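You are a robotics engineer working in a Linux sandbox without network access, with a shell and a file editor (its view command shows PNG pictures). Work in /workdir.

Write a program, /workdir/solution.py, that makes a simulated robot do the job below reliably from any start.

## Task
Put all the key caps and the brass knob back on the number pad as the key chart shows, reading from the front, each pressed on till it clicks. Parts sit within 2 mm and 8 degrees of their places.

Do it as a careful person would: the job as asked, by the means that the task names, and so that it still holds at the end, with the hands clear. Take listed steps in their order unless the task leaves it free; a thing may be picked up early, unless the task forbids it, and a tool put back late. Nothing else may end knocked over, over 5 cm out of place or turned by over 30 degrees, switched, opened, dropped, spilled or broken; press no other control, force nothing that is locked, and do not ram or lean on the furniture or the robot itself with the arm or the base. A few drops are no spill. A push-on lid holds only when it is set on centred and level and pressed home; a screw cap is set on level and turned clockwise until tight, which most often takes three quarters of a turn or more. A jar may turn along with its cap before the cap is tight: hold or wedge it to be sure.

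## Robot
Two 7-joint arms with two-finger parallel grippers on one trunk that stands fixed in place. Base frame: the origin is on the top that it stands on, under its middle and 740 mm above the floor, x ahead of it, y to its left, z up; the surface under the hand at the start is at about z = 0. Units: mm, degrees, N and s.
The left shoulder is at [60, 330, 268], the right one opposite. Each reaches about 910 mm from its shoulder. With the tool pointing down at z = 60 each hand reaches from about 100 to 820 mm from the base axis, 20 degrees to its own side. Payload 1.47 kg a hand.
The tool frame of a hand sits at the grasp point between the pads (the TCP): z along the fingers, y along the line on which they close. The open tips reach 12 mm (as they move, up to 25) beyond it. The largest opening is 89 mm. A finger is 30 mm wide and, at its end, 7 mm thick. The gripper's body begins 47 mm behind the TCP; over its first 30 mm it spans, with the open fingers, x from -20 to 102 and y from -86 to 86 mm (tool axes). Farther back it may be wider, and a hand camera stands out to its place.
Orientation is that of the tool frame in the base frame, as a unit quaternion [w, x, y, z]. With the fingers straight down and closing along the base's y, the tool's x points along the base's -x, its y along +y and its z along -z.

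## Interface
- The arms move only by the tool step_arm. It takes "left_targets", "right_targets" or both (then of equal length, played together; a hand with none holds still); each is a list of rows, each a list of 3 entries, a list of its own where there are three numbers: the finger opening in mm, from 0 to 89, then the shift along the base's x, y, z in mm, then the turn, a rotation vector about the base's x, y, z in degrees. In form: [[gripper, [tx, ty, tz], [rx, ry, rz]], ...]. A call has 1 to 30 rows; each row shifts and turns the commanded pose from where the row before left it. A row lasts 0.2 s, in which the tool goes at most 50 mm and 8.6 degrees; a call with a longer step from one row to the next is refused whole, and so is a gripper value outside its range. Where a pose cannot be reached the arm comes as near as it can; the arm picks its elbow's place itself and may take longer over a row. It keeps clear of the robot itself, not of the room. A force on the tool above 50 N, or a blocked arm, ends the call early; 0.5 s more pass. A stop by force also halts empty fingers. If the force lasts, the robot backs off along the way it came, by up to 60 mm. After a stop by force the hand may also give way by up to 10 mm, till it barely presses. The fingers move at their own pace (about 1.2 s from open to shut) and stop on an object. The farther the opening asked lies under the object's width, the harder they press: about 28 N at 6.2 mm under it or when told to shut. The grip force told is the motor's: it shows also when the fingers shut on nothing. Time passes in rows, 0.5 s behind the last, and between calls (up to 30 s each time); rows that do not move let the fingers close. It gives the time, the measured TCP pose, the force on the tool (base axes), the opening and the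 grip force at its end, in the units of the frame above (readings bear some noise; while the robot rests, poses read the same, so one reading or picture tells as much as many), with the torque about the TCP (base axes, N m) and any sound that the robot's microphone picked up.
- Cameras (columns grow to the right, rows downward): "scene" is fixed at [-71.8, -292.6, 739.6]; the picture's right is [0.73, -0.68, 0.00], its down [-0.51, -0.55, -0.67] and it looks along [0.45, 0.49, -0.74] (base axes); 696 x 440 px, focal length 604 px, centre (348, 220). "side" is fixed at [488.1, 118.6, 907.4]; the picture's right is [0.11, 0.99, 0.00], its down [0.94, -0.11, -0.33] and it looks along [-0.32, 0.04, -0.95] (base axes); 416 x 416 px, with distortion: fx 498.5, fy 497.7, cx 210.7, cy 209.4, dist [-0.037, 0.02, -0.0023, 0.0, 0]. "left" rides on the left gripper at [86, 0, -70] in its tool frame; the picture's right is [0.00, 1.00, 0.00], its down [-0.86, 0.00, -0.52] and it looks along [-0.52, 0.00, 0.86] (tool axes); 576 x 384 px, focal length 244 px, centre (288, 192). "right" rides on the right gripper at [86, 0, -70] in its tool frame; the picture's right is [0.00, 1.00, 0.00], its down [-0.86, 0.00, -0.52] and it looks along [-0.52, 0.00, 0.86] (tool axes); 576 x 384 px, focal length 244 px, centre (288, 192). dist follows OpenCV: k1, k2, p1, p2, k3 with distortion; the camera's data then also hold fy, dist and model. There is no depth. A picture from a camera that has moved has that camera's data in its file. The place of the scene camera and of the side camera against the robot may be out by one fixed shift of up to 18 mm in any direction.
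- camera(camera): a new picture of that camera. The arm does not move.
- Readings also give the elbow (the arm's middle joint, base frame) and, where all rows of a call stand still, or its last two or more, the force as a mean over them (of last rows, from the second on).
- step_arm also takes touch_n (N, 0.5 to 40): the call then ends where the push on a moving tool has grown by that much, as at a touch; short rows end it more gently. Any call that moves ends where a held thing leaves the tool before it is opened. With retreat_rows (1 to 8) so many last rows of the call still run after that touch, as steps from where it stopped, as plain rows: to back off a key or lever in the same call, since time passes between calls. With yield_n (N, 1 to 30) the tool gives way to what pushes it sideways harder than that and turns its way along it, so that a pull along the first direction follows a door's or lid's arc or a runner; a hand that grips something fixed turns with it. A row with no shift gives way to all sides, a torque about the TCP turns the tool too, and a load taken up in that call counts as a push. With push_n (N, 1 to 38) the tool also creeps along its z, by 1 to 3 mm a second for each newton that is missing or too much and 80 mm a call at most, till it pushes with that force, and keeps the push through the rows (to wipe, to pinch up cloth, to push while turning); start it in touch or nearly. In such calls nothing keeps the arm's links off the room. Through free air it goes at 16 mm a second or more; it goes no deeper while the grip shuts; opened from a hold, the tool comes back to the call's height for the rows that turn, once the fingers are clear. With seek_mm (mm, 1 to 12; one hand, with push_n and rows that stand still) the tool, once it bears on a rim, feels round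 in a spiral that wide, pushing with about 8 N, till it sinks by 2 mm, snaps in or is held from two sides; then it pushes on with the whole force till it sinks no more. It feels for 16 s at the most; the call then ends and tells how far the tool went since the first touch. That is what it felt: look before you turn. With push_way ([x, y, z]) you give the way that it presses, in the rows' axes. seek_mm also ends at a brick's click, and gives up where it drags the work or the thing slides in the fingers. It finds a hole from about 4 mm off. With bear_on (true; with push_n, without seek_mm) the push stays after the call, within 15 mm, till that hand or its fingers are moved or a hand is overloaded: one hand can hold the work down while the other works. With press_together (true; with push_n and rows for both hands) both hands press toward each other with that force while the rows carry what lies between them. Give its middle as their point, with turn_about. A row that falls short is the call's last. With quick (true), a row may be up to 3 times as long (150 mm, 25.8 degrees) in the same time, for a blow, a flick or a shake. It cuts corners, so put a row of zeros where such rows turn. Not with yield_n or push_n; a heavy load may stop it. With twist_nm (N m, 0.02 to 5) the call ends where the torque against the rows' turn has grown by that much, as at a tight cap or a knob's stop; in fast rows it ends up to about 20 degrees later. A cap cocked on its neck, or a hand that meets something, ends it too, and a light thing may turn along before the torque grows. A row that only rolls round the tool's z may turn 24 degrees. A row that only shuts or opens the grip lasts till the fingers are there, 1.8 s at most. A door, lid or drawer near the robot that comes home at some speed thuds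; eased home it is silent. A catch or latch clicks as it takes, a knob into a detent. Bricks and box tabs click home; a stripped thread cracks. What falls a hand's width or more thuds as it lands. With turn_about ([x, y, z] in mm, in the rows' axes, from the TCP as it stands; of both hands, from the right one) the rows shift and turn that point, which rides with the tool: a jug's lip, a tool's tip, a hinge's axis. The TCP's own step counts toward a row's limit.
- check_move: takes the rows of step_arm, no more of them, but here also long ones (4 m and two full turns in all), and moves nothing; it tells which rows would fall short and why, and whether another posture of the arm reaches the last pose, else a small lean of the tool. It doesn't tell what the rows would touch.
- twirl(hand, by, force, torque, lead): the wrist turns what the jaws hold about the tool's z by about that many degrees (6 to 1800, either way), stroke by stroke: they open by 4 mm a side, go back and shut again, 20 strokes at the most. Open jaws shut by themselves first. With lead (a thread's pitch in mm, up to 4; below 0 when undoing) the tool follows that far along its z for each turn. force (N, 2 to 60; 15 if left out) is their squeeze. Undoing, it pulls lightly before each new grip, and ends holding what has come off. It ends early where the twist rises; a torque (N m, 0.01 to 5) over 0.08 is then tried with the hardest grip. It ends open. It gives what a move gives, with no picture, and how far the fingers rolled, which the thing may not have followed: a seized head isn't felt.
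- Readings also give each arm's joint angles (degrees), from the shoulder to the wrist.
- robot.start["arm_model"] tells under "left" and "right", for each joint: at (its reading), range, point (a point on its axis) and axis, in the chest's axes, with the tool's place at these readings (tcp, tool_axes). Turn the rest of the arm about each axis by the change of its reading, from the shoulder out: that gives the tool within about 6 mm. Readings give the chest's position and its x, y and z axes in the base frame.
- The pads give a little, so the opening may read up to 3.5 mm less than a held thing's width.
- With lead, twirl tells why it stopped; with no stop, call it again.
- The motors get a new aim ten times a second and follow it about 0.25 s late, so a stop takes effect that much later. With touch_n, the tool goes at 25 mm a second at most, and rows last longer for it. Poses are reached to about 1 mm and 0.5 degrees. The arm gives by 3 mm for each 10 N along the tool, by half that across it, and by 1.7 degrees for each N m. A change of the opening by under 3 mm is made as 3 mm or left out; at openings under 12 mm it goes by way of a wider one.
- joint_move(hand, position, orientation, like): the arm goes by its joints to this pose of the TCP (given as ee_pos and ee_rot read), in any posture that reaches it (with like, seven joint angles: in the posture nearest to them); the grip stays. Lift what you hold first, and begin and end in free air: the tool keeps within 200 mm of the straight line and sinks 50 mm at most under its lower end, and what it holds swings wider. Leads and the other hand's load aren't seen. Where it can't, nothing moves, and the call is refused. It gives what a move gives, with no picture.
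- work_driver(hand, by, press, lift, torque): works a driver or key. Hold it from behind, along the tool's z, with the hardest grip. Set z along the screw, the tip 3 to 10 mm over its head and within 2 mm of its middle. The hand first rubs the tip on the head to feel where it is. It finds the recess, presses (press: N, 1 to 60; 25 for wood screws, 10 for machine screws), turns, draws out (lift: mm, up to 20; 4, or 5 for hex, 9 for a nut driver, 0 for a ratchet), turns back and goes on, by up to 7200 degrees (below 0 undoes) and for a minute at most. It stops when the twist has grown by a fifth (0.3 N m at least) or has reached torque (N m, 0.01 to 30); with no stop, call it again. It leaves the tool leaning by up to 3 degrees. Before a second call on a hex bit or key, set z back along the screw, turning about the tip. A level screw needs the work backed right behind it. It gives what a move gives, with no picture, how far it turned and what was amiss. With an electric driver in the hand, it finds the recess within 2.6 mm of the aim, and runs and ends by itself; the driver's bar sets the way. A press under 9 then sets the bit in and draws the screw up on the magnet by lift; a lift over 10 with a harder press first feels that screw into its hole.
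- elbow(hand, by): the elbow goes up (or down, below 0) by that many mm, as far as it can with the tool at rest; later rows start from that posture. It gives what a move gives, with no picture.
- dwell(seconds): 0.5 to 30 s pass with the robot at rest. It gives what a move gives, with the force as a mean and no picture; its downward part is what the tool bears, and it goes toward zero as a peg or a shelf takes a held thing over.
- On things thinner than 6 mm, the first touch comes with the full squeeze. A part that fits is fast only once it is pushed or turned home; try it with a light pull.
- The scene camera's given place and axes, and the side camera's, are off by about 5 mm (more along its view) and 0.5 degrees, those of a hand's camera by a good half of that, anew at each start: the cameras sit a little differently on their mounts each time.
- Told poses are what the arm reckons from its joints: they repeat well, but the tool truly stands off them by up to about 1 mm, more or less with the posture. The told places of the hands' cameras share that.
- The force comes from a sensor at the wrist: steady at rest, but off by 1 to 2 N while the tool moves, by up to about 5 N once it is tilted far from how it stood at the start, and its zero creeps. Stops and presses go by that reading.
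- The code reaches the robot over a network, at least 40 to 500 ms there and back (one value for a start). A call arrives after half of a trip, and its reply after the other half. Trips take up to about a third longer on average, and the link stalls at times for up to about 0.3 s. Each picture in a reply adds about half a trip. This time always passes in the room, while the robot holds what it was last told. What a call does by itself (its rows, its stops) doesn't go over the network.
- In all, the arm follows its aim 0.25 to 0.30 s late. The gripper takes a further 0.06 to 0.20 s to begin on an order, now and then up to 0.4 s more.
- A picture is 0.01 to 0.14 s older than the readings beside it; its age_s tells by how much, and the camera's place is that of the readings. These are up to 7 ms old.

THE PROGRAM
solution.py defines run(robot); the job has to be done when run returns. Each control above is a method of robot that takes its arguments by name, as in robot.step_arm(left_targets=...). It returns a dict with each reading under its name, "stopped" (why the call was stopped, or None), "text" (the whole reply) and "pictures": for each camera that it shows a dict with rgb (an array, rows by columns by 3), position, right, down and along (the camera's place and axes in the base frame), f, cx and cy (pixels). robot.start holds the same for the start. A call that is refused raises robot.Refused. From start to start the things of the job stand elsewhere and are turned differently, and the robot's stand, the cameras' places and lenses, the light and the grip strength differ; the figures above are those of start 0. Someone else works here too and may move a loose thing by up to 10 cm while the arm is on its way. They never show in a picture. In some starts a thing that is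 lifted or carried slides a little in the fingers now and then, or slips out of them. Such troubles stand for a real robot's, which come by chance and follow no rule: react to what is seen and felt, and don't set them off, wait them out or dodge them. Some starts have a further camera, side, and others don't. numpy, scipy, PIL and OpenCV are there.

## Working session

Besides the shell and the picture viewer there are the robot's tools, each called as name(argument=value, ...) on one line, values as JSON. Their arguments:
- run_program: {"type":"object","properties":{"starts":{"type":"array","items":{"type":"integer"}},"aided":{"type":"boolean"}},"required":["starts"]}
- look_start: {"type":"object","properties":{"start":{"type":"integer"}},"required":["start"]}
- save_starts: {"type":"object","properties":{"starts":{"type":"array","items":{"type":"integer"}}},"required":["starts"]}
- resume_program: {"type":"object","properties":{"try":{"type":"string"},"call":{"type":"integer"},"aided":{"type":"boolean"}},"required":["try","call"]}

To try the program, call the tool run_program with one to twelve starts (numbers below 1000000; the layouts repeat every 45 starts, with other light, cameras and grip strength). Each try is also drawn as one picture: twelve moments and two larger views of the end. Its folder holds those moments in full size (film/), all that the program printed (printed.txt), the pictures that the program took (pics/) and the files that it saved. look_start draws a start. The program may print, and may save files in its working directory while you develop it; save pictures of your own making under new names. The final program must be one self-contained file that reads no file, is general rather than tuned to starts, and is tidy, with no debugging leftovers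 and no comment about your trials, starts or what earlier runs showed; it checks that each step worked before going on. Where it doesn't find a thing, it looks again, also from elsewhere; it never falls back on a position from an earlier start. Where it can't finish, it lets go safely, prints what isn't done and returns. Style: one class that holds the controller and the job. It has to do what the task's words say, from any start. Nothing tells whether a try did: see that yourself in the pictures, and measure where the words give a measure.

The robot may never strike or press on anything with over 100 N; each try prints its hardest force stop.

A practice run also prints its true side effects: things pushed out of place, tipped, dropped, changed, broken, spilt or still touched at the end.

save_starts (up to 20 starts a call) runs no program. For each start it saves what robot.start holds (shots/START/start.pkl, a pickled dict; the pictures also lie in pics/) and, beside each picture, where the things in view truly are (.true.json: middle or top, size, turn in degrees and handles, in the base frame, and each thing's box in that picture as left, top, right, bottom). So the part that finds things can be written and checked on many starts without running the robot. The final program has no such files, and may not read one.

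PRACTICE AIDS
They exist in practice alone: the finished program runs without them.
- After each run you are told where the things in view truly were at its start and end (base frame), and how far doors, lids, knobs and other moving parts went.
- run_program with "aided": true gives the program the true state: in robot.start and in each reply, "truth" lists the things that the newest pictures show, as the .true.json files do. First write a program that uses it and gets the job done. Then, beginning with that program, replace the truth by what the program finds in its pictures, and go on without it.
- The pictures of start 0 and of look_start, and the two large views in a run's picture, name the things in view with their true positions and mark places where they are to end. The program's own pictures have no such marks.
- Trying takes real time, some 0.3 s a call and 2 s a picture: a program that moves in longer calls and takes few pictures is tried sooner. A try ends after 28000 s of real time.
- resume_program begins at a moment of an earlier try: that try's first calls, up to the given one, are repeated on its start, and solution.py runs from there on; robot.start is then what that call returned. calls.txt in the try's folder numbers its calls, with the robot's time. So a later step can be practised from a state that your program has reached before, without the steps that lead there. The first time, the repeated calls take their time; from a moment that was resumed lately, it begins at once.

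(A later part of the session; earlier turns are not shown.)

```bash
cd /workdir; sed -n 680,1020p dev/job.py
```

```text
        return blobs

    def parts_in(self, view, spot, size):
        """The upright parts in a square around a spot on the desk, by name: likeness, middle of the top, yaw."""
        centre = np.r_[spot, CAP_TOP]
        fits = [(*self.fit_cap(view, name, place, yaw), name) for name, place, yaw in self.legend_guesses(view, centre, size)]
        for place, axis in self.blobs(view, "enter", centre - 6.3 * UP, size):
            fits += [(*self.fit_cap(view, "enter", place + 6.3 * UP, axis + side, 2.8, 15), "enter") for side in (-90, 90)]
        for place, _ in self.blobs(view, KNOB, np.r_[spot, KNOB_TOP], size):
            fits.append((*self.fit_knob(view, place, 7), KNOB))
        parts = {}
        for score, place, yaw, name in sorted(fits, key=lambda fit: -fit[0]):
            clear = in_sight(view, place, 22)
            taken = any(np.linalg.norm(place - other) < 14 for _, other, _ in parts.values())
            if score > LIKENESS[name] and clear and not taken and name not in parts and self.looks_like(view, name, place, yaw):
                parts[name] = score, place, yaw
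        return parts

    # ---------------------------------------------------------------- parts that have fallen

    def solid(self, name):
        """A part's shape about its middle, with its legend and its socket as shades."""
        height = self.height_of(name)
        if name == KNOB:
            ring, levels = heading(np.arange(0, 360, 22.5)).T / 2, [(20.2, 0), (20.2, height - 1.5), (17.5, height)]
        else:
            ring, foot = np.array([(1, 1), (-1, 1), (-1, -1), (1, -1)]) / 2, np.add(TOPS[name], SKIRT)
            levels = [(foot, 0), (foot, 5.5), (TOPS[name], height)]
        corners = np.vstack([np.c_[ring * size, np.full(len(ring), level - height / 2)] for size, level in levels])
        hull = ConvexHull(corners)
        planes, face_of = np.unique(hull.equations.round(3) + 0.0, axis=0, return_inverse=True)
        face_of = face_of.ravel()
        pairs = np.array([(a, b) for a, near in enumerate(hull.neighbors) for b in near if face_of[a] < face_of[b]])
        edges = corners[[np.intersect1d(*hull.simplices[pair]) for pair in pairs]]
        points = []
        for axis, pitch in enumerate((3, 3, 1.7)):
            spans = [np.linspace(1.8 - half, half - 1.8, round(2 * half / pitch) - 1) for half in corners.max(0)]
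            spans[axis] = corners[:, axis].max() * np.array([-1, 1])
            points.extend(np.stack(np.meshgrid(*spans), -1).reshape(-1, 3))
        beyond = points @ planes[:, :3].T / -planes[:, 3]
        points, faces = points / beyond.max(1, keepdims=True), beyond.argmax(1)
        top, under = planes[faces, 2] > 0.99, planes[faces, 2] < -0.99
        shades = np.ones(len(points))
        shades[under] = np.interp(np.linalg.norm(points[under, :2], 2 if name == KNOB else 6, 1), (1.5, 3.6), (0.4, 1))
        if name != KNOB:
            legend = self.pattern(name, 4, 0.7, 1)
            shades[top] = legend[tuple(np.int32(np.divide(legend.shape, 2) + points[top, 1::-1] * (-4, 4)).T)]
        return Solid(corners, planes[:, :3], edges, face_of[pairs], points, faces, shades)

    def with_cues(self, view, name):
        """Adds to a view its edges as doubled directions, soft and sharp, and where its colour is not the part's."""
        rgb = cv2.GaussianBlur(view["rgb"], (0, 0), 0.7)
        image = np.log(rgb + 10) / 8
        edges = np.sum((cv2.Sobel(image, -1, 1, 0) + 1j * cv2.Sobel(image, -1, 0, 1)) ** 2, 2)
        edges /= cv2.dilate(np.abs(edges), np.ones((5, 5))) + 0.03 ** 2
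        edges = np.dstack([edges.real, edges.imag])
        foreign = ~has_colour(rgb, name)
        if name in DARK_CAPS:
            foreign |= cv2.medianBlur(np.uint8(view["grey"].clip(0, 255)), 9) > 1.2 * np.percentile(view["grey"], 70)
        return dict(view, edges=(2 * cv2.GaussianBlur(edges, (0, 0), 1.8), edges), foreign=np.float32(foreign))

    def solid_likeness(self, view, solid, centres, turns, sharp):
        """How well the picture agrees with the solid in each pose, by its edges, its colour and its markings."""
        lens = np.r_[np.c_[view["f"] * np.eye(2), view["centre"] - 0.5], [UP]] @ view["axes"]
        cameras = np.float32(np.dstack([lens @ turns, (centres - view["position"]) @ lens.T])).transpose(1, 0, 2)

        def pixels(points):
            seen = cameras @ np.float32(np.c_[points, np.ones(len(points))].T)
            return seen[:2] / seen[2]

        def read(image, places):
            return cv2.remap(image, *places, cv2.INTER_LINEAR, borderMode=cv2.BORDER_REPLICATE)

        eye = np.einsum("ni,nij->nj", view["position"] - centres, turns)
        aspect = np.float32(eye / np.linalg.norm(eye, axis=1, keepdims=True) @ solid.normals.T - 0.05)
        starts = pixels(solid.edges[:, 0])
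        across, down = runs = pixels(solid.edges[:, 1]) - starts
        lengths = np.hypot(across, down) + 1e-3
        edges = np.mean([read(view["edges"][sharp], starts + part * runs) for part in (0.12, 0.37, 0.63, 0.88)], 0)
        support = (edges[..., 0] * (down ** 2 - across ** 2) - edges[..., 1] * 2 * across * down) / lengths ** 2
        shown = (aspect[:, solid.sides] > 0).sum(2)
        creases = (shown == 2) & (np.prod(solid.normals[solid.sides], 1).sum(1) < 0.5)
        outline = np.average(support, 1, lengths * ((shown == 1) + 0.5 * creases))
        gaps = np.average(np.maximum(0, 0.25 - support), 1, lengths * (shown == 1))

        points, faces, shades = (part[::1 if sharp else 5] for part in (solid.points, solid.faces, solid.shades))
        shares = np.float32(faces[:, None] == np.arange(len(solid.normals)))
        shares /= np.maximum(shares.sum(0), 1)
        places = pixels(points)
        grey = read(view["grey"], places) + 15
        grey, shades = grey / (grey @ shares)[:, faces], shades / (shades @ shares)[faces]
        faults = read(view["foreign"], places) + 1.5 * np.abs(grey - shades) - 0.75 * np.abs(shades - 1)
        weights = np.maximum(aspect, 0) * np.maximum(turns[:, 2] @ solid.normals.T, 0.3)
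        return outline - 1.5 * gaps - np.average(faults, 1, weights[:, faces])

    def fit_solid(self, views, name, spot, reach):
        """The pose of a part, however it lies around a spot, that agrees best with several views: likeness, middle, axes."""
        solid, views, random = self.solid(name), [self.with_cues(view, name) for view in views], np.random.default_rng(0)
        half = solid.corners.max(0)
        probes = np.vstack([solid.corners, np.diag(half), -np.diag(half)])
        flips = CUBE_TURNS[np.abs(np.abs(CUBE_TURNS @ half) - half).max(1) < 1]
        grid = spot + np.mgrid[-reach:reach:2, -reach:reach:2].reshape(2, -1).T
        floor = cv2.erode(self.relief(grid, name).reshape(reach, reach), np.ones((2, 2)))

        def likeness(centres, turns, sharp):
            total, count = np.zeros((2, len(centres)))
            for view in views:
                seen = np.nonzero(in_sight(view, centres, 16))[0]
                for batch in np.split(seen, range(4000, len(seen), 4000)) if len(seen) else []:
                    total[batch] += self.solid_likeness(view, solid, centres[batch], turns[batch], sharp)
                count[seen] += 1
            points = centres[:, None] + probes @ turns.transpose(0, 2, 1)
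            under = floor[tuple(np.int32((points[..., :2] - grid[0] + 1) // 2).clip(0, reach - 1).T)].T
            sunk = np.maximum(0, under - points[..., 2] - 0.5).mean(1)
            return np.where(count > 1, total / (count + 0.15) - 0.1 * sunk, -np.inf)

        cells = np.vstack([np.c_[grid, floor.ravel() + height] for height in (6, 8, 10, 12, 18)])
        votes = np.zeros(len(cells))
        for view in views:
            seen = in_sight(view, cells, 16)
            column, row = np.int32(project(view, cells[seen])).T
            votes[seen] += np.where(cv2.blur(view["foreign"], (13, 13))[row, column] < 0.3, 1, -np.inf)
        cells = cells[votes > 1]
        if not len(cells):
            return -np.inf, None, None
        count = min(80000, 40 * len(cells))
        centres = random.choice(cells, count)
        angles = random.normal(0, (100, 0.4, 0.4), (count, 3))
        angles[count // 3:, 1:] = 0
        turns = Rotation.from_euler("ZYX", angles).as_matrix() @ random.choice(CUBE_TURNS, count)
        scores = likeness(centres, turns, False)
        for kept, spread in zip((600, 300, 150, 80, 40, 30, 20, 12, 8, 8, 8), np.geomspace(1.5, 0.2, 11)):
            ranks = np.argsort(-scores)
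            kinds = np.c_[centres[ranks, :2] // 5, np.round(turns[ranks, :, 2])]
            best = ranks[np.sort(np.unique(kinds, axis=0, return_index=True)[1])][:kept]
            spreads = np.tile(np.linspace(0, 1.3 * spread, max(12, 2000 // kept)), len(best))
            parents = np.repeat(best, len(spreads) // len(best))
            noise = random.normal(0, 1, (2, len(parents), 3)) * spreads[:, None]
            centres, turns = centres[parents] + noise[0], Rotation.from_rotvec(noise[1] / 10).as_matrix() @ turns[parents]
            flipped = (random.random(len(parents)) < 0.25) & (spreads > 0)
            turns[flipped] = turns[flipped] @ random.choice(flips, flipped.sum())
            scores = likeness(centres, turns, kept < 100)
        return scores.max(), centres[scores.argmax()], turns[scores.argmax()]

    def relief(self, spots, besides):
        """How high the known things, but for one part, stand at spots on the desk."""
        blocks = [(self.on_pad((x, y), top), self.pad[3], half) for x, y, *half, top in PAD_BLOCKS]
        shapes = [np.c_[mat, np.full(len(mat), MAT_TOP)] for mat in self.mats]
        for corners in shapes + [corners for name, corners in self.fallen.items() if name != besides]:
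            middle, size, yaw = cv2.minAreaRect(np.float32(corners[:, :2]))
            blocks.append((np.r_[middle, corners[:, 2].max()], yaw, np.divide(size, 2)))
        tops = {name: (place, yaw) for name, (_, place, yaw) in self.loose.items() if name != besides}
        tops.update({name: (self.on_pad(self.seat_of(name), SEATED_TOP), self.pad[3] - 90) for name in self.seated})
        blocks += [(place, yaw, np.add(TOPS[name], 2) / 2) for name, (place, yaw) in tops.items()]
        return np.max([top[2] * (np.abs((spots - top[:2]) @ turn("z", yaw)[:2, :2]) < half).all(-1)
                       for top, yaw, half in blocks], 0)

    # ---------------------------------------------------------------- the pad

    def red_spots(self, view):
        """Pixel centres of the switches' red stems."""
        red, green, blue = cv2.split(cv2.GaussianBlur(view["rgb"], (0, 0), 0.6))
        redness = red - np.maximum(green, blue)
        mask = (redness > 12) & (green < 0.62 * red) & (green - blue < 0.3 * redness)
        count, labels, boxes, _ = cv2.connectedComponentsWithStats(mask.astype(np.uint8))
        spots = []
        for label, (x, y, width, height, area) in enumerate(boxes):
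            if 5 < area < 500 and x > 2 and y > 2:
                patch = redness[y - 2:y + height + 2, x - 2:x + width + 2]
                weights = np.clip((patch / np.percentile(redness[labels == label], 90) - 0.25) / 0.3, 0, 1)
                moments = cv2.moments(weights)
                spots.append(np.array([moments["m10"], moments["m01"]]) / moments["m00"] + (x - 1.5, y - 1.5))
        return np.reshape(spots, (-1, 2))

    def on_pad(self, places, height, pad=None):
        """Room coordinates of places on the pad, which is given as x, y, rise and yaw."""
        pad = self.pad if pad is None else pad
        places = np.array(places, float)
        points = np.concatenate([places, np.broadcast_to(height, places.shape[:-1])[..., None]], -1)
        return points @ turn("z", pad[3]).T + pad[:3]

    def match_stems(self, view):
        """The pad's pose from the pattern of its bare stems, or None."""
        spots = unproject(view, self.red_spots(view), STEM_MIDDLE)[:, :2]
        seats = np.array(list(SEATS.values()))
        best, pose = 11, None
        for yaw in self.ahead + np.arange(-45, 46, 2) if len(spots) else []:
            origins = spots[:, None] - seats @ turn("z", yaw)[:2, :2].T
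            origins = origins.reshape(-1, 2)
            votes = np.maximum(0, 1 - np.sum((origins[:, None] - origins) ** 2, 2) / 36).sum(1)
            if votes.max() > best:
                best, pose = votes.max(), np.r_[origins[votes.argmax()], 0, yaw]
        return pose

    def find_pad(self):
        middle = np.mean([outline.mean(0) for outline in self.mats], 0)
        for offset in [(0, 0), (50, 0), (-50, 0), (0, 50), (0, -50)]:
            if self.face(middle + offset):
                self.pad = self.match_stems(self.look())
                if self.pad is not None:
                    return
        raise Setback("the number pad was not found")

    def calibrate(self):
        """Finds how the camera sits on the hand, from a touch on a stem and views of the stems."""
        seats = np.array(list(SEATS.values()))
        middle = self.on_pad(SEATS["five"], STEM_TOP)
        sights, rises = [], []
        for yaw in self.pad[3] + np.array([0, 90, 180, 270]):
            high, low = np.r_[middle[:2], 150], np.r_[middle[:2] + 25 * heading(yaw), 72]
            cost, posture = self.plan(facing(yaw), high, low, middle + 24 * UP)
            if cost > 3:
                continue
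            self.travel(high, facing(yaw), posture)
            pictures = [self.snapshot()]
            self.slide(low)
            pictures.append(self.snapshot())
            self.approach(middle + 30 * UP)
            rises.append(self.feel_down(12) - tip_reach(0) - STEM_TOP)
            self.rise()
            for picture in pictures:
                view = self.view_of(picture, self.mount)
                spots, pad = self.red_spots(view), self.match_stems(view)
                if pad is not None:
                    stems = self.on_pad(seats, STEM_MIDDLE, pad)
                    gaps = np.linalg.norm(unproject(view, spots, STEM_MIDDLE)[:, None] - stems, axis=2)
                    near = gaps.min(1) < 6
                    sights.append((picture, spots[near], seats[gaps.argmin(1)[near]]))
        if len(rises) < 2 or len(sights) < 3:
            raise Setback("the pad could not be measured")
        rise = np.median(rises)

        def misfit(guess):
            pad = np.r_[guess[6:8], rise, guess[8]]
            return np.concatenate([(project(self.view_of(picture, guess[:6]), self.on_pad(places, STEM_MIDDLE, pad)) - spots).ravel()
                                   for picture, spots, places in sights] + [guess[:3] / 5, guess[3:6] * 2])

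        fit = least_squares(misfit, np.r_[self.mount, self.pad[[0, 1, 3]]], loss="soft_l1", f_scale=0.5)
        self.mount, self.pad = fit.x[:6], np.r_[fit.x[6:8], rise, fit.x[8]]
        self.read_room(self.view_of(self.robot.start["pictures"]["left"], self.mount))
        for picture, _, _ in sights:
            self.widen_mats(self.view_of(picture, self.mount))
        self.read_tint(self.view_of(sights[0][0], self.mount))
        print("calib", np.round(fit.x, 2), np.round(rises, 2), np.sqrt(np.mean(fit.fun ** 2)).round(2), [len(s[1]) for s in sights])

    def measure_pad(self, view):
        """Takes note of where the pad stands now, from the bare stems and the seated caps' legends."""
        sights = []
        spots = self.red_spots(view)
        for name, seat in SEATS.items():
            height = SEATED_TOP if name in self.seated else STEM_MIDDLE
            expected = self.on_pad(seat, height)
            column, row = project(view, expected)
            if not 22 < row < 185:
                continue
            if name in self.seated:
                score, place, _ = self.fit_cap(view, name, expected, self.pad[3] - 90, 3.0, 0)
                if score > LIKENESS[name]:
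                    sights.append((seat, height, project(view, place), 1.0))
            elif len(spots):
                gaps = np.linalg.norm(unproject(view, spots, expected[2]) - expected, axis=1)
                shaded = any(np.linalg.norm(self.seat_of(other) - seat) < 31 for other in self.seated)
                if gaps.min() < 4:
                    sights.append((seat, height, spots[gaps.argmin()], 0.5 if shaded else 1.0))
        if len(sights) < 6:
            raise Setback("the pad is not seen where it was")
        seats, heights, pixels, weights = (np.array(part) for part in zip(*sights))

        def misfit(pad):
            misses = (project(view, self.on_pad(seats, heights, pad)) - pixels) * weights[:, None]
            return np.r_[misses.ravel(), (pad[2] - self.pad[2]) * 0.5]

        fit = least_squares(misfit, self.pad, loss="soft_l1", f_scale=0.4)
        print("   pad", len(sights), np.round(fit.x - self.pad, 2), np.sqrt(np.mean(fit.fun ** 2)).round(2))
        self.pad[[0, 1, 3]] = fit.x[[0, 1, 3]]

    # ---------------------------------------------------------------- searching

    def note_parts(self, view, spot, size):
        """Takes note of the loose parts that the picture shows around a spot."""
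        for name, (score, place, yaw) in self.parts_in(view, spot, size).items():
            on_pad = (np.abs((place - self.pad[:3]) @ turn("z", self.pad[3]))[:2] < (80, 55)).all()
            if name in self.seated or on_pad:
                continue
            rivals = [other for other, (_, there, _) in self.loose.items() if np.linalg.norm(there - place) < 14]
            if size < 100 or all(self.loose[other][0] < score for other in rivals + [name] if other in self.loose):
                for other in rivals:
                    del self.loose[other]
                self.loose[name], self.last_seen[name] = (score, place, yaw), place

    def survey(self):
        """Looks over the mats till all parts are seen."""
        grid = self.pad[:2] + np.mgrid[-240:241:12, -380:381:12].reshape(2, -1).T
        grid = grid[[max(cv2.pointPolygonTest(mat, tuple(spot), True) for mat in self.mats) > -12 for spot in grid]]
        points = np.c_[grid, np.full(len(grid), CAP_TOP)]
        unseen = np.all([points @ normal < offset + 5 for normal, offset in self.walls], 0)
        nearness = np.maximum(0, 1 - np.sum((grid[:, None] - grid) ** 2, 2) / 90 ** 2)
        while unseen.any() and len(self.loose) < len(ORDER):
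            spot = grid[(nearness @ unseen).argmax()]
            away = np.linalg.norm(grid - spot, axis=1)
            shown = away < 0
            if self.face(spot):
                view = self.look()
                self.note_parts(view, spot, 250)
                shown = in_sight(view, points, 36) & (away < 110)
            unseen[shown if unseen[shown].any() else away < 90] = False

    def look_round(self, spot):
        """Views of a spot from all sides that the arm can reach."""
        views = []
        for yaw in self.pad[3] + np.arange(0, 360, 90):
            if self.face(spot, (yaw, yaw - 25, yaw + 25), beyond=0):
                views.append(self.look())
                self.note_parts(views[-1], spot, 250)
        return views

    def seek(self, name):
        """Looks for a part, upright or fallen, ever farther from where it was last. Gives its middle and axes, or None."""
        self.loose = {other: (0.0, place, yaw) for other, (_, place, yaw) in self.loose.items() if other != name}
        self.fallen.pop(name, None)
        near = self.last_seen.get(name, self.pad)[:2]
        places = [self.pad[:2]] + [np.array(cv2.minAreaRect(mat)[0]) for mat in self.mats]
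        places += [near + away * heading(yaw) for away in (130, 240) for yaw in range(0, 360, 15)]
        visited = []
        for spot in [near] + sorted(places, key=lambda place: round(np.linalg.norm(place - near))):
            walled_off = any(spot @ normal[:2] > offset for normal, offset in self.walls)
            if walled_off or any(np.linalg.norm(spot - other) < 90 for other in visited):
                continue
            visited.append(spot)
            score, centre, axes = self.fit_solid(self.look_round(spot), name, spot, 110)
            if score > 0.08 and np.linalg.norm(centre[:2] - spot) > 35:
                score, centre, axes = self.fit_solid(self.look_round(centre[:2]), name, centre[:2], 24)
            print(name, "sought", spot.round(), round(score, 2), score > 0 and (centre.round(1).tolist(), axes[:, 2].round(2).tolist()), name in self.loose)
            if name in self.loose:
                _, place, yaw = self.loose[name]
                if score < 0.2 or axes[2, 2] > 0.985 or np.linalg.norm(centre[:2] - place[:2]) > 12:
                    return place - self.height_of(name) / 2 * UP, turn("z", yaw)
                del self.loose[name]
            if score > 0.2:
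                self.last_seen[name], self.fallen[name] = centre, centre + self.solid(name).corners @ axes.T
                return centre, axes
```

```bash
cd /workdir; sed -n 1020,1360p dev/job.py
```

```text
                return centre, axes
        return None

    # ---------------------------------------------------------------- choosing a grip

    def height_of(self, name):
        return KNOB_HEIGHT if name == KNOB else CAP_HEIGHT

    def seat_of(self, name):
        return SHAFT if name == KNOB else SEATS[name]

    def top_in_grip(self, name, turned):
        """The top's length along the fingers' width, and its width between them."""
        return TOPS[name][::-1] if turned % 180 else TOPS[name]

    def lowest_tips(self, name, spot, rotation, opening):
        """How low the middle between the fingertips can go at a spot before a finger meets anything but the part."""
        x, y, z = np.mgrid[-16:17:4, -3:15:3.5, -40:1:4].reshape(3, -1)
        finger = np.c_[x, y + opening / 2, z][(y < 8) | (z < -18)]
        fingers = np.vstack([finger, finger * (1, -1, 1)]) @ rotation.T
        return (self.relief(spot + fingers[:, :2], name) - fingers[:, 2]).max()

    def fingers_are_free(self, name, grip):
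        _, place, yaw = self.loose[name]
        yaw, width = yaw + grip.turn, self.top_in_grip(name, grip.turn)[1]
        return self.lowest_tips(name, place[:2] + grip.offset * heading(yaw), facing(yaw), width + 10) < MAT_TOP + 3

    def pick_stops(self, place, yaw, grip):
        """The tool's orientation over a part's top, and where it goes: to arrive, to look, and down at the top."""
        rotation = facing(yaw + grip.turn)
        return rotation, *(place - rotation @ (grip.offset, 0, away) for away in (90, 70, 17))

    def pad_stops(self, name, yaw):
        """The tool's orientation at the pad, and where it goes: to arrive, to look, and down at the seat."""
        outlook = self.pad[:2] + 35 * heading(yaw)
        return facing(yaw), np.r_[outlook, TRAVEL_Z], np.r_[outlook, 80], self.on_pad(self.seat_of(name), 55)

    def choose_grip(self, name):
        """The easiest grip to take an upright part and set it on with; None if all are cramped."""
        _, place, yaw = self.loose[name]
        best, choice = 4.0, None
        for turned in range(0, 360, 30 if name == KNOB else 90):
            grips = (Grip(turned, offset, None) for offset in (0, -5, 5))
            grip = next((grip for grip in grips if self.fingers_are_free(name, grip)), None)
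            if grip is None:
                continue
            slack = max(0, self.top_in_grip(name, turned)[1] - 16) / 2
            cost, posture = self.plan(*self.pick_stops(place, yaw, grip), slack=slack)
            cost += abs(grip.offset) / 16 + slack / 20 + self.failures[name, turned]
            for seat_yaw in self.pad[3] + np.array([0, 180] if name == KNOB else [turned - 90]) if cost < best else []:
                total = cost + self.plan(*self.pad_stops(name, seat_yaw), slack=slack, after=posture)[0]
                if total < best:
                    best, choice = total, grip._replace(seat_yaw=seat_yaw)
        print(name, "grip", choice and choice[:2], round(best, 2))
        return choice

    def possible_holds(self, name, centre, axes):
        """The holds on a part for which the fingers have room, each with a cost: slight, or far from setting it upright."""
        solid = self.solid(name)
        surface = np.vstack([solid.corners, solid.points]) @ axes.T
        lines = zip(axes.T, np.ptp(solid.corners, axis=0))
        if name == KNOB:
            yaws = np.arange(0, 180, 30) if abs(axes[2, 2]) > 0.95 else [np.degrees(np.arctan2(axes[0, 2], -axes[1, 2]))]
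            lines = [(np.r_[heading(yaw), 0], np.ptp(solid.corners)) for yaw in yaws] + [(axes[:, 2], KNOB_HEIGHT)]
        for (line, width), side, lean in product(lines, (-90, 90), range(-20, 41, 10)):
            if abs(line[2]) > 0.62:
                continue
            yaw = np.degrees(np.arctan2(line[1], line[0])) + side
            rotation = facing(yaw, lean)
            opening = np.ptp(surface @ rotation[:, 1]) + 7
            up = axes[:, 2] @ rotation
            upright_at = np.degrees(np.arctan2(up[0], -up[2])) if abs(up[1]) < 0.7 else lean
            last_lean = min(np.arange(-20, 46, 5), key=lambda last: abs(wrap(upright_at - last)) + abs(last) / 4)
            tilt = abs(wrap(upright_at - last_lean)) if abs(up[1]) < 0.7 else 90
            cost = np.interp(tilt, (0, 40, 55, 116, 130), (0, 0.5, 2.5, 2.6, 5)) + 3 * line[2] ** 2 + abs(lean) / 50
            cost += opening / 50 + 2 * self.failures[name, round(yaw % 360 / 45), lean]
            options = []
            for offset in (0, -4, 4, -8, 8, -12, 12, -16, 16):
                spot = centre[:2] + offset * heading(yaw)
                tips = np.r_[spot, max(centre[2] - 1, self.lowest_tips(name, spot, rotation, opening) + 1.5)]
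                x, _, z = ((centre + surface - tips) @ rotation).T
                bite = np.minimum(15 - np.abs(x), -z).max()
                if bite > 2:
                    hold = Hold(yaw, lean, tips - rotation[:, 2] * tip_reach(width), opening, width, last_lean)
                    options.append((cost + max(0, 6 - bite) ** 2 / 3 + abs(offset) / 16, hold))
            if options:
                yield min(options, key=lambda option: option[0])

    def choose_hold(self, name, centre, axes):
        """The best hold on a part that the arm can reach, and the arm's posture above it."""
        best, choice = np.inf, None
        for cost, hold in sorted(self.possible_holds(name, centre, axes), key=lambda option: option[0]):
            if cost < best:
                stops = np.r_[hold.position[:2], TRAVEL_Z], hold.position
                strain, posture = self.plan(facing(hold.yaw, hold.lean), *stops, slack=max(0, hold.width - 20) / 2)
                if cost + strain < best:
                    best, choice = cost + strain, (hold, posture)
        print(name, "hold", choice and np.round([*choice[0][:2], *choice[0][2], *choice[0][3:]]), round(best, 2))
        return choice

    # ---------------------------------------------------------------- handling a part

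    def holds_something(self):
        return self.state["left_opening"] > self.opening + 3 and self.state["left_grasp_force"] > 5

    def check_hold(self, name, grip):
        if not self.holds_something() or abs(self.state["left_opening"] - self.top_in_grip(name, grip.turn)[1] - 1.5) > 3:
            raise Setback("it is not in the fingers as it should be")

    def grasp(self, name, grip):
        """Looks at the part again, feels for its top and grips it. Gives where the top is, in the tool's axes."""
        _, expected, expected_yaw = self.loose.pop(name)
        width = self.top_in_grip(name, grip.turn)[1]
        rotation, above, outlook, low = self.pick_stops(expected, expected_yaw, grip)
        self.travel(above, rotation, self.plan(rotation, above, outlook, low)[1])
        self.slide(outlook, opening=0)
        view = self.look()
        self.note_parts(view, expected[:2], 70)
        if name not in self.loose:
            raise Setback("it is no longer where it was seen")
        _, place, yaw = self.loose[name]
        if np.linalg.norm(place - expected) > 8 or abs(wrap(yaw - expected_yaw)) > 15 or not self.fingers_are_free(name, grip):
            raise Setback("it does not lie as it was seen")
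        del self.loose[name]
        rotation = facing(yaw + grip.turn)
        touch = place - rotation @ (grip.offset, 0, tip_reach(0))
        self.approach(touch + 3.5 * UP, rotation)
        top = place[2] + self.feel_down(10.5) - touch[2]
        place = unproject(view, project(view, place[None]), top)[0]
        level = place - rotation @ (grip.offset, 0, tip_reach(width))
        self.slide(np.r_[level[:2], self.aim[2] + 4.5])
        self.slide(opening=width + 10, rest=1)
        self.sink_to(level[2] - self.height_of(name) + 5)
        self.slide(opening=width - 6, rest=2)
        print("   top", round(top, 2), "depth", round(level[2] - self.position[2], 2), "opening", self.state["left_opening"], np.round((place - self.position) @ self.rotation, 1))
        self.check_hold(name, grip)
        return (place - self.position) @ self.rotation

    def sight_held(self, view, name, grip, held, reach):
        """How clearly and where the held part's top shows, in the tool's axes, if it is no deeper in the fingers."""
        axes = self.rotation @ DOWN
        camera = view["position"] - self.position - self.rotation @ held
        local = dict(view, position=camera @ axes, axes=view["axes"] @ axes)
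        if name == KNOB:
            score, shift, _ = self.fit_knob(local, np.zeros(3), reach)
        else:
            score, shift = self.fit_shaded(local, name, np.zeros(3), -grip.turn, reach)
        return score, held + DOWN @ shift

    def follow_held(self, view, name, grip, held):
        """Where the held part is now. If it shows well away from where it was, it has slid along the fingers."""
        sights = self.sight_held(view, name, grip, held, 1.5), self.sight_held(view, name, grip, held + (4, 0, 0), 3.5)
        score, seen = max(sights, key=lambda sight: sight[0] - 0.012 * np.linalg.norm(sight[1] - held))
        print("   held", round(score, 2), np.round(seen - held, 1)[:2])
        if score < LIKENESS[name] - 0.17 or abs(seen[1] - held[1]) > 2:
            raise Setback("it has shifted in the fingers")
        camera = (view["position"] - self.position) @ self.rotation
        slid = camera + (seen - camera) * (held[0] - camera[0]) / (seen[0] - camera[0])
        return slid if slid[2] - held[2] > 0.9 else seen

    def has_neighbour(self, name):
        """Whether a seated cap stands so near the part's seat that the fingers come to rest on it."""
        gaps = (np.abs(self.seat_of(name) - self.seat_of(other)) - np.add(TOPS[name], TOPS[other])[::-1] / 2
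                for other in self.seated)
        return any(gap.max() < 7 for gap in gaps)

    def lower_onto_stem(self, name, grip, held):
        """Lowers the held part till its stem is felt in the socket or, where the fingers cannot follow, till it is over it."""
        perch = self.on_pad(self.seat_of(name), (SHAFT_TOP if name == KNOB else STEM_TOP) + self.height_of(name))
        hemmed_in = name != KNOB and self.has_neighbour(name)
        force, enough = (6.0, 2.6) if name == KNOB else (2.2, 1.4)
        for shift in [(0, 0)] * 4 if hemmed_in else FEELERS:
            landing = perch + self.rotation @ (np.r_[shift, 0] - held)
            hover = max(landing[2], hemmed_in * (SEATED_TOP + tip_reach(self.state["left_opening"]))) + 2.5
            self.slide(np.r_[landing[:2], self.aim[2]])
            self.slide(np.r_[landing[:2], hover + 2.5], touch_n=4)
            self.feel_down(15, force)
            print("   sunk", np.round(self.position + self.rotation @ held - perch, 1), round(self.position[2], 1))
            if (self.position + self.rotation @ held - perch)[2] < -enough:
                return
            held = self.follow_held(self.look(), name, grip, held)
            miss = self.position + self.rotation @ held - perch
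            on_neighbours = hemmed_in and self.position[2] < hover - 0.9
            if miss[2] < -enough or on_neighbours and np.linalg.norm(miss[:2]) < 1.0:
                return
            self.slide(np.r_[self.aim[:2], self.position[2] + 6])
        raise Setback("it did not go onto its stem")

    def skew_on_stem(self, name, yaw):
        """Looks at the part that was left on its stem. Gives by how many degrees it is turned from square."""
        self.rise(76)
        expected = self.on_pad(self.seat_of(name), RESTING_TOP)
        self.slide(np.r_[expected[:2] + 25 * heading(yaw), 76], facing(yaw), opening=0, rest=2)
        view = self.look()
        if name == KNOB:
            score, place, skew = self.fit_knob(view, expected, 5)
        else:
            score, place = self.fit_shaded(view, name, expected, self.pad[3] - 90, 5)
            skew = wrap(self.fit_cap(view, name, place, self.pad[3] - 90, play=12)[2] - self.pad[3] + 90)
            score = max(score, self.fit_shaded(view, name, place, self.pad[3] - 90 + skew, 1)[0])
        print("   sits", name, round(score, 2), np.round((place - expected) @ turn("z", self.pad[3]), 1)[:2], round(skew, 1))
        if score < LIKENESS[name] - 0.12 or np.linalg.norm(place - expected) > 3:
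            raise Setback("it did not stay on its stem")
        return skew

    def press_home(self, name, skew):
        """Turns the part square under the shut fingers and presses on it, ever harder, till it clicks."""
        touch = self.on_pad(self.seat_of(name), RESTING_TOP + tip_reach(0))
        self.slide(np.r_[touch[:2], self.aim[2]])
        self.slide(touch + 2.5 * UP, touch_n=5)
        if abs(skew) > 2.5 and not self.clicks:
            self.feel_down(8)
            self.slide(rotation=turn("z", -skew) @ self.aim_rot, rest=2)
        for depth in (10, 13, 16, 19) if name == KNOB else (5, 8, 11, 14, 17):
            at_limit = self.slide(touch - depth * UP, step=0.45, touch_n=max(1, 39 - max(0, self.state["left_wrist_force"][2])))
            print("   press", depth, round(touch[2] - self.position[2], 2), self.clicks, self.state["left_wrist_force"][2])
            if self.clicks:
                return
            if at_limit:
                break
        raise Setback("it did not click")

    def set_on(self, name, grip, held):
        """Carries the gripped part to the pad, leaves it on its stem and presses it home."""
        score, seen = self.sight_held(self.look(), name, grip, held, 3)
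        print("   held", round(score, 2), np.round(seen - held, 1)[:2])
        held = seen
        if score < LIKENESS[name] - 0.17:
            raise Setback("it does not show in the fingers as it should")
        rotation, above, outlook, low = self.pad_stops(name, grip.seat_yaw)
        self.travel(above, rotation, self.plan(rotation, above, outlook, low)[1])
        self.slide(outlook)
        self.check_hold(name, grip)
        view = self.look()
        self.measure_pad(view)
        self.clicks = 0
        self.lower_onto_stem(name, grip, self.follow_held(view, name, grip, held))
        self.slide(opening=self.state["left_opening"] + 6, rest=2)
        self.press_home(name, self.skew_on_stem(name, grip.seat_yaw))
        self.seated.add(name)

    def let_go(self):
        """Lowers the held part till it bears on something, and leaves it there."""
        self.feel_down(self.aim[2] - 15)
        self.slide(opening=self.state["left_opening"] + 10, rest=2)
        self.rise()

    def put_down(self, name, lean=0):
        """Sets the held part down on a clear, easily reached spot of a mat, square to the pad."""
        spots = self.pad[:2] + np.mgrid[-96:97:8, -240:241:8].reshape(2, -1).T
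        around = np.array([away * heading(yaw) for away in (8, 16, 23, 30, 37) for yaw in range(0, 360, 20)])
        heights = self.relief(spots[:, None] + around, name)
        clutter = np.where(heights > MAT_TOP, 1, 0.3 * (heights < MAT_TOP)) @ (30 / np.linalg.norm(around, axis=1)) ** 3
        ranks = np.argsort(clutter + np.linalg.norm(spots - self.pad[:2] + (0, 20), axis=1) / 40)
        tried = []
        for spot in spots[ranks[clutter[ranks] < 25]]:
            if any(np.linalg.norm(spot - other) < 20 for other in tried):
                continue
            tried.append(spot)
            ways = []
            for yaw in self.pad[3] + np.arange(0, 360, 90):
                rotation = facing(yaw, lean)
                low = np.r_[spot, MAT_TOP + 8] - rotation[:, 2] * tip_reach(self.opening)
                cost, posture = self.plan(rotation, np.r_[low[:2], TRAVEL_Z], low)
                hemmed_in = self.lowest_tips(name, spot, facing(yaw), self.state["left_opening"] + 12) > MAT_TOP + 3
                ways.append((cost + 3 * hemmed_in, posture, rotation, low))
            cost, posture, rotation, low = min(ways, key=lambda way: way[0])
            if cost < 3:
                self.travel(np.r_[low[:2], TRAVEL_Z], rotation, posture)
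                if not self.slide(low + 14 * UP, touch_n=4):
                    self.let_go()
                    return
        raise Setback("there is no clear spot to set it down")

    def relay(self, name, hold, posture):
        """Takes a part however it lies and sets it down on a mat, as nearly upright as the hand can lean."""
        self.travel(np.r_[hold.position[:2], TRAVEL_Z], facing(hold.yaw, hold.lean), posture)
        self.slide(opening=hold.opening)
        self.approach(hold.position + 18 * UP)
        if self.slide(hold.position, step=0.8, touch_n=2.5):
            print("   touched", (self.position - hold.position).round(1))
            if self.position[2] > hold.position[2] + 3:
                raise Setback("the fingers did not get down beside it")
            self.slide(self.aim + 1.5 * UP)
        self.loose.pop(name, None)
        self.fallen.pop(name, None)
        self.slide(opening=hold.width - 7, rest=2)
        if not self.holds_something():
            raise Setback("the fingers shut on nothing")
        self.put_down(name, hold.last_lean)

    def refit(self, name, may_move_it):
        """One attempt at a part. Tells whether another is worth making now."""
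        grip = name in self.loose and self.choose_grip(name)
        if not grip:
            pose = (may_move_it or name not in self.loose) and self.seek(name)
            grip = pose and name in self.loose and self.choose_grip(name)
            way = pose and not grip and self.choose_hold(name, *pose)
            if not (grip or way):
                return False
        try:
            if grip:
                self.set_on(name, grip, self.grasp(name, grip))
            else:
                self.relay(name, *way)
        except Setback as setback:
            print(f"{name}: {setback}")
            self.failures[(name, grip.turn) if grip else (name, round(way[0].yaw % 360 / 45), way[0].lean)] += 1
            if self.holds_something():
                self.put_down(name)
        finally:
            self.last_seen[name] = self.position + self.rotation[:, 2] * tip_reach(0)
            if self.holds_something():
                self.let_go()
        return True

    # ---------------------------------------------------------------- the job

    def get_ready(self):
        self.park_right_arm()
        self.read_room(self.view_of(self.robot.start["pictures"]["left"], self.mount))
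        self.find_pad()
        self.calibrate()
        self.survey()

    def refit_all(self):
        """Goes over the parts several times. Those that are hard to get at wait till the others are out of the way."""
        for lap in range(4):
            for name in ORDER:
                for _ in range(7):
                    try:
                        if name in self.seated or not self.refit(name, may_move_it=lap > 0):
                            break
                    except Setback as setback:
                        print(f"{name}: {setback}")
```

```bash
cd /workdir; cat dev/harness.py; cat dev/drv_rec.py; cat dev/driver.py; cat dev/ed.py; cat dev/brief.py; cat dev/show.py
```

```text
"""dev only: logs calls and keeps pictures"""
import numpy as np,pickle,time
np.set_printoptions(suppress=True,precision=2,linewidth=200)
KEEP='fallen aim aim_rot opening mount walls mats pad tint loose seated last_seen ahead failures'.split()
class Spy:
    def __init__(s,robot,verbose=False):
        s.r=robot; s.start=robot.start; s.Refused=robot.Refused; s.shots=[]; s.last=robot.start; s.job=None; s.log=open('log.txt','w'); s.tag=''; s.n=0; s.minroom=99; s.states={}
    def __getattr__(s,name):
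        f=getattr(s.r,name)
        def call(**kw):
            if s.job: s.states[s.n]=pickle.dumps({k:v for k,v in s.job.__dict__.items() if k in KEEP})
            try: r=f(**kw)
            except s.Refused as e: print(s.n,'REFUSED',e,file=s.log); raise
            s.n+=1
            if s.n>2000 or s.last['t']>3000 or len(s.shots)>330: raise RuntimeError('watchdog')
            if name=='camera':
                j=s.job
                s.shots.append(dict(pic=r['pictures'][kw['camera']],truth=r.get('truth'),state={k:v for k,v in s.last.items() if k not in('pictures','truth','arm_model')},tag=s.tag or where(),seated=set(j.seated),mount=j.mount.copy(),pad=None if j.pad is None else j.pad.copy(),n=s.n))
                print(s.n,'PICTURE',len(s.shots)-1,s.shots[-1]['tag'],file=s.log); return r
            if 'left_ee_pos' in r:
                s.last=r; q=np.array(r['left_joint angles'])
                extra=[x.replace('the force on the tool changed by as much as was asked','touch').split('; the commanded')[0][:160] for x in r['text'].split('\n') if not x.startswith(('left_','right_','chest','t:','left joints','right joints'))]
                cl=np.array(s.job.clearances(q[None])).ravel().astype(int) if s.job and len(s.job.walls)>1 else [99]
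                s.minroom=min(s.minroom,cl[0])
                dq=int(np.abs(q-kw['like']).max()) if 'like' in kw else ''
                print(s.n,name[:5],'t',r['t'],r['left_ee_pos'],'F',r['left_wrist_force'],'op',r['left_opening'],r['left_grasp_force'],'q',q.astype(int),dq,'cl',cl,extra or '',file=s.log); s.log.flush()
                if 'leant' in r['text'] or 'blocked' in r['text']: print('!!',s.n,extra)
            return r
        return call
    def save(s):
        pickle.dump(s.shots,open('shots.pkl','wb')); pickle.dump(s.states,open('states.pkl','wb')); print('min room',s.minroom,'calls',s.n,'t',s.last['t'])

import sys
def where():
    f=sys._getframe(2)
    while f.f_code.co_name in('snapshot','look','look_round'): f=f.f_back
    return f.f_code.co_name+' '+str(f.f_locals.get('name',''))
def resume(robot,run,call):
    import job
    class F: start=pickle.load(open(f"/workdir/shots/{int(run.split('start')[1])%45}/start.pkl",'rb'))
    try: F.start=pickle.load(open(f'/workdir/runs/{run}/start.pkl','rb'))
    except OSError: pass
    j=job.NumberPadJob(F); j.__dict__.update(pickle.loads(pickle.load(open(f'/workdir/runs/{run}/states.pkl','rb'))[call]))
    spy=Spy(robot); spy.n=call; spy.job=j; j.robot=spy; j.state=robot.start; pickle.dump(F.start,open('start.pkl','wb')); return spy,j
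def quiet(spy):
    """job's indented prints go to the log only"""
    import job,builtins
    def p(*a,**k):
        builtins.print(*a,**k,file=spy.log)
        if a and not str(a[0]).startswith(' ') and str((a+('',))[1]) not in('grip','hold','sought') and a[0]!='calib': builtins.print(f'[{spy.n}]',*a,**k)
    job.print=p
import sys,pickle
sys.path.insert(0,'/workdir/dev')
from job import *
from harness import Spy,quiet
def run(robot):
    spy=Spy(robot); j=spy.job=NumberPadJob(spy); quiet(spy); pickle.dump(robot.start,open('start.pkl','wb'))
    rng=np.random.default_rng(int(abs(robot.start['left_ee_pos'][0])*10+robot.start['pictures']['left']['rgb'].sum()))
    def attempts(name):
        for k in range(7):
            if spy.last['t']>1500: return k
            try:
                if name in j.seated or not j.refit(name,True): return k
            except Setback as e: print(name,'!',e)
        return 7
    try:
        j.get_ready(); print('found',len(j.loose))
        names=[n for n in ORDER if n in j.loose]
        w=np.array([3 if n in ('zero','plus','enter',KNOB) else 1 for n in names])
        for name in rng.choice(names,len(names),False,w/w.sum()):
            name=str(name)
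            if spy.last['t']>1000: break
            try:
                grip=name in j.loose and j.choose_grip(name)
                if not grip: continue
                j.grasp(name,grip); j.rise()
                rotation,above,outlook,low=j.pad_stops(name,grip.seat_yaw)
                above=above+np.r_[rng.uniform(-30,30),rng.uniform(-50,50),0]-np.r_[35*heading(grip.seat_yaw),0]
                j.travel(above,rotation,j.plan(rotation,above)[1])
                j.slide(above-UP*rng.choice([0,28])); j.slide(opening=j.state['left_opening']+8,rest=3)
                j.last_seen[name]=j.position
                j.look(); t=[t for t in spy.shots[-1]['truth'] if t['name'].startswith(name) or name==KNOB and 'knob' in t['name']]
                print(f'[{spy.n}] DROP',name,t and (((t[0]['centre']-j.pad[:3])@turn('z',j.pad[3])).round().tolist(),t[0]['tilt']))
                k=attempts(name); print('  ->',k,'attempts',name in j.seated)
            except Setback as e:
                print(name,e)
                if j.holds_something(): j.slide(opening=45,rest=2)
    finally: spy.save()
import sys,pickle
sys.path.insert(0,'/workdir/dev')
from job import *
from harness import Spy,quiet
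def run(robot):
    spy=Spy(robot); j=spy.job=NumberPadJob(spy); quiet(spy); pickle.dump(robot.start,open('start.pkl','wb'))
    try:
        j.get_ready(); print('found',len(j.loose)); j.refit_all(); print('not done',[n for n in ORDER if n not in j.seated])
        j.face(j.pad[:2]); j.look()
    finally: spy.save()
class Ed:
    def __init__(e): e.s=open('/workdir/dev/job.py').read()
    def swap(e,a,b,new):
        i=e.s.index(a); k=e.s.index(b,i+1) if b else len(e.s); e.s=e.s[:i]+new+e.s[k:]
    def rep(e,a,b):
        assert e.s.count(a)==1,(e.s.count(a),a); e.s=e.s.replace(a,b)
    def save(e): compile(e.s,'job','exec'); open('/workdir/dev/job.py','w').write(e.s)
import sys,re
out=[]
for l in open(f'/workdir/runs/{sys.argv[1]}/log.txt'):
    m=re.search(r'(\d+) (step_|joint|PICTURE|REFUSED)',l)
    if m: n=m.group(1); l=l[:m.start()]
    l=re.sub(r'np.\w+\(([^)]*)\)',r'\1',l)
    l=re.sub(r'\s+',' ',l.strip()).replace('[ ','[').replace(' ]',']').replace('. ',' ').replace('.]',']').replace(', ',',')
    if not l or l.startswith(('pad','press')) and len(sys.argv)<3: continue
    if ' grip ' in l: out.append(f'\n#{n}')
    l=re.sub(r'^top.* depth (\S+).*',r'd\1',l); l=re.sub(r'sits \w+','sits',l)
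    out.append(l.replace('sunk ','s').replace('held ','h').replace(' grip','').replace('0.','.').replace(' [','['))
print(' '.join(out))
import sys,pickle,cv2,numpy as np
run=sys.argv[1]; S=pickle.load(open(f'/workdir/runs/{run}/shots.pkl','rb'))
ks=[int(k) for k in sys.argv[2].split(',')]
x0,y0,x1,y1=[int(k) for k in sys.argv[3].split(',')] if len(sys.argv)>3 else (0,0,576,384)
z=float(sys.argv[4]) if len(sys.argv)>4 else 1; cols=int(sys.argv[5]) if len(sys.argv)>5 else 3
T=[cv2.resize(S[k]['pic']['rgb'][y0:y1,x0:x1],None,fx=z,fy=z,interpolation=cv2.INTER_CUBIC) for k in ks]
for t,k in zip(T,ks): cv2.putText(t,f"{k} {S[k]['tag']}",(3,12),0,0.45,(255,255,0))
cols=min(cols,len(T))
while len(T)%cols: T.append(T[0]*0)
cv2.imwrite('/tmp/a.png',np.vstack([np.hstack(T[i:i+cols]) for i in range(0,len(T),cols)])[...,::-1])
```

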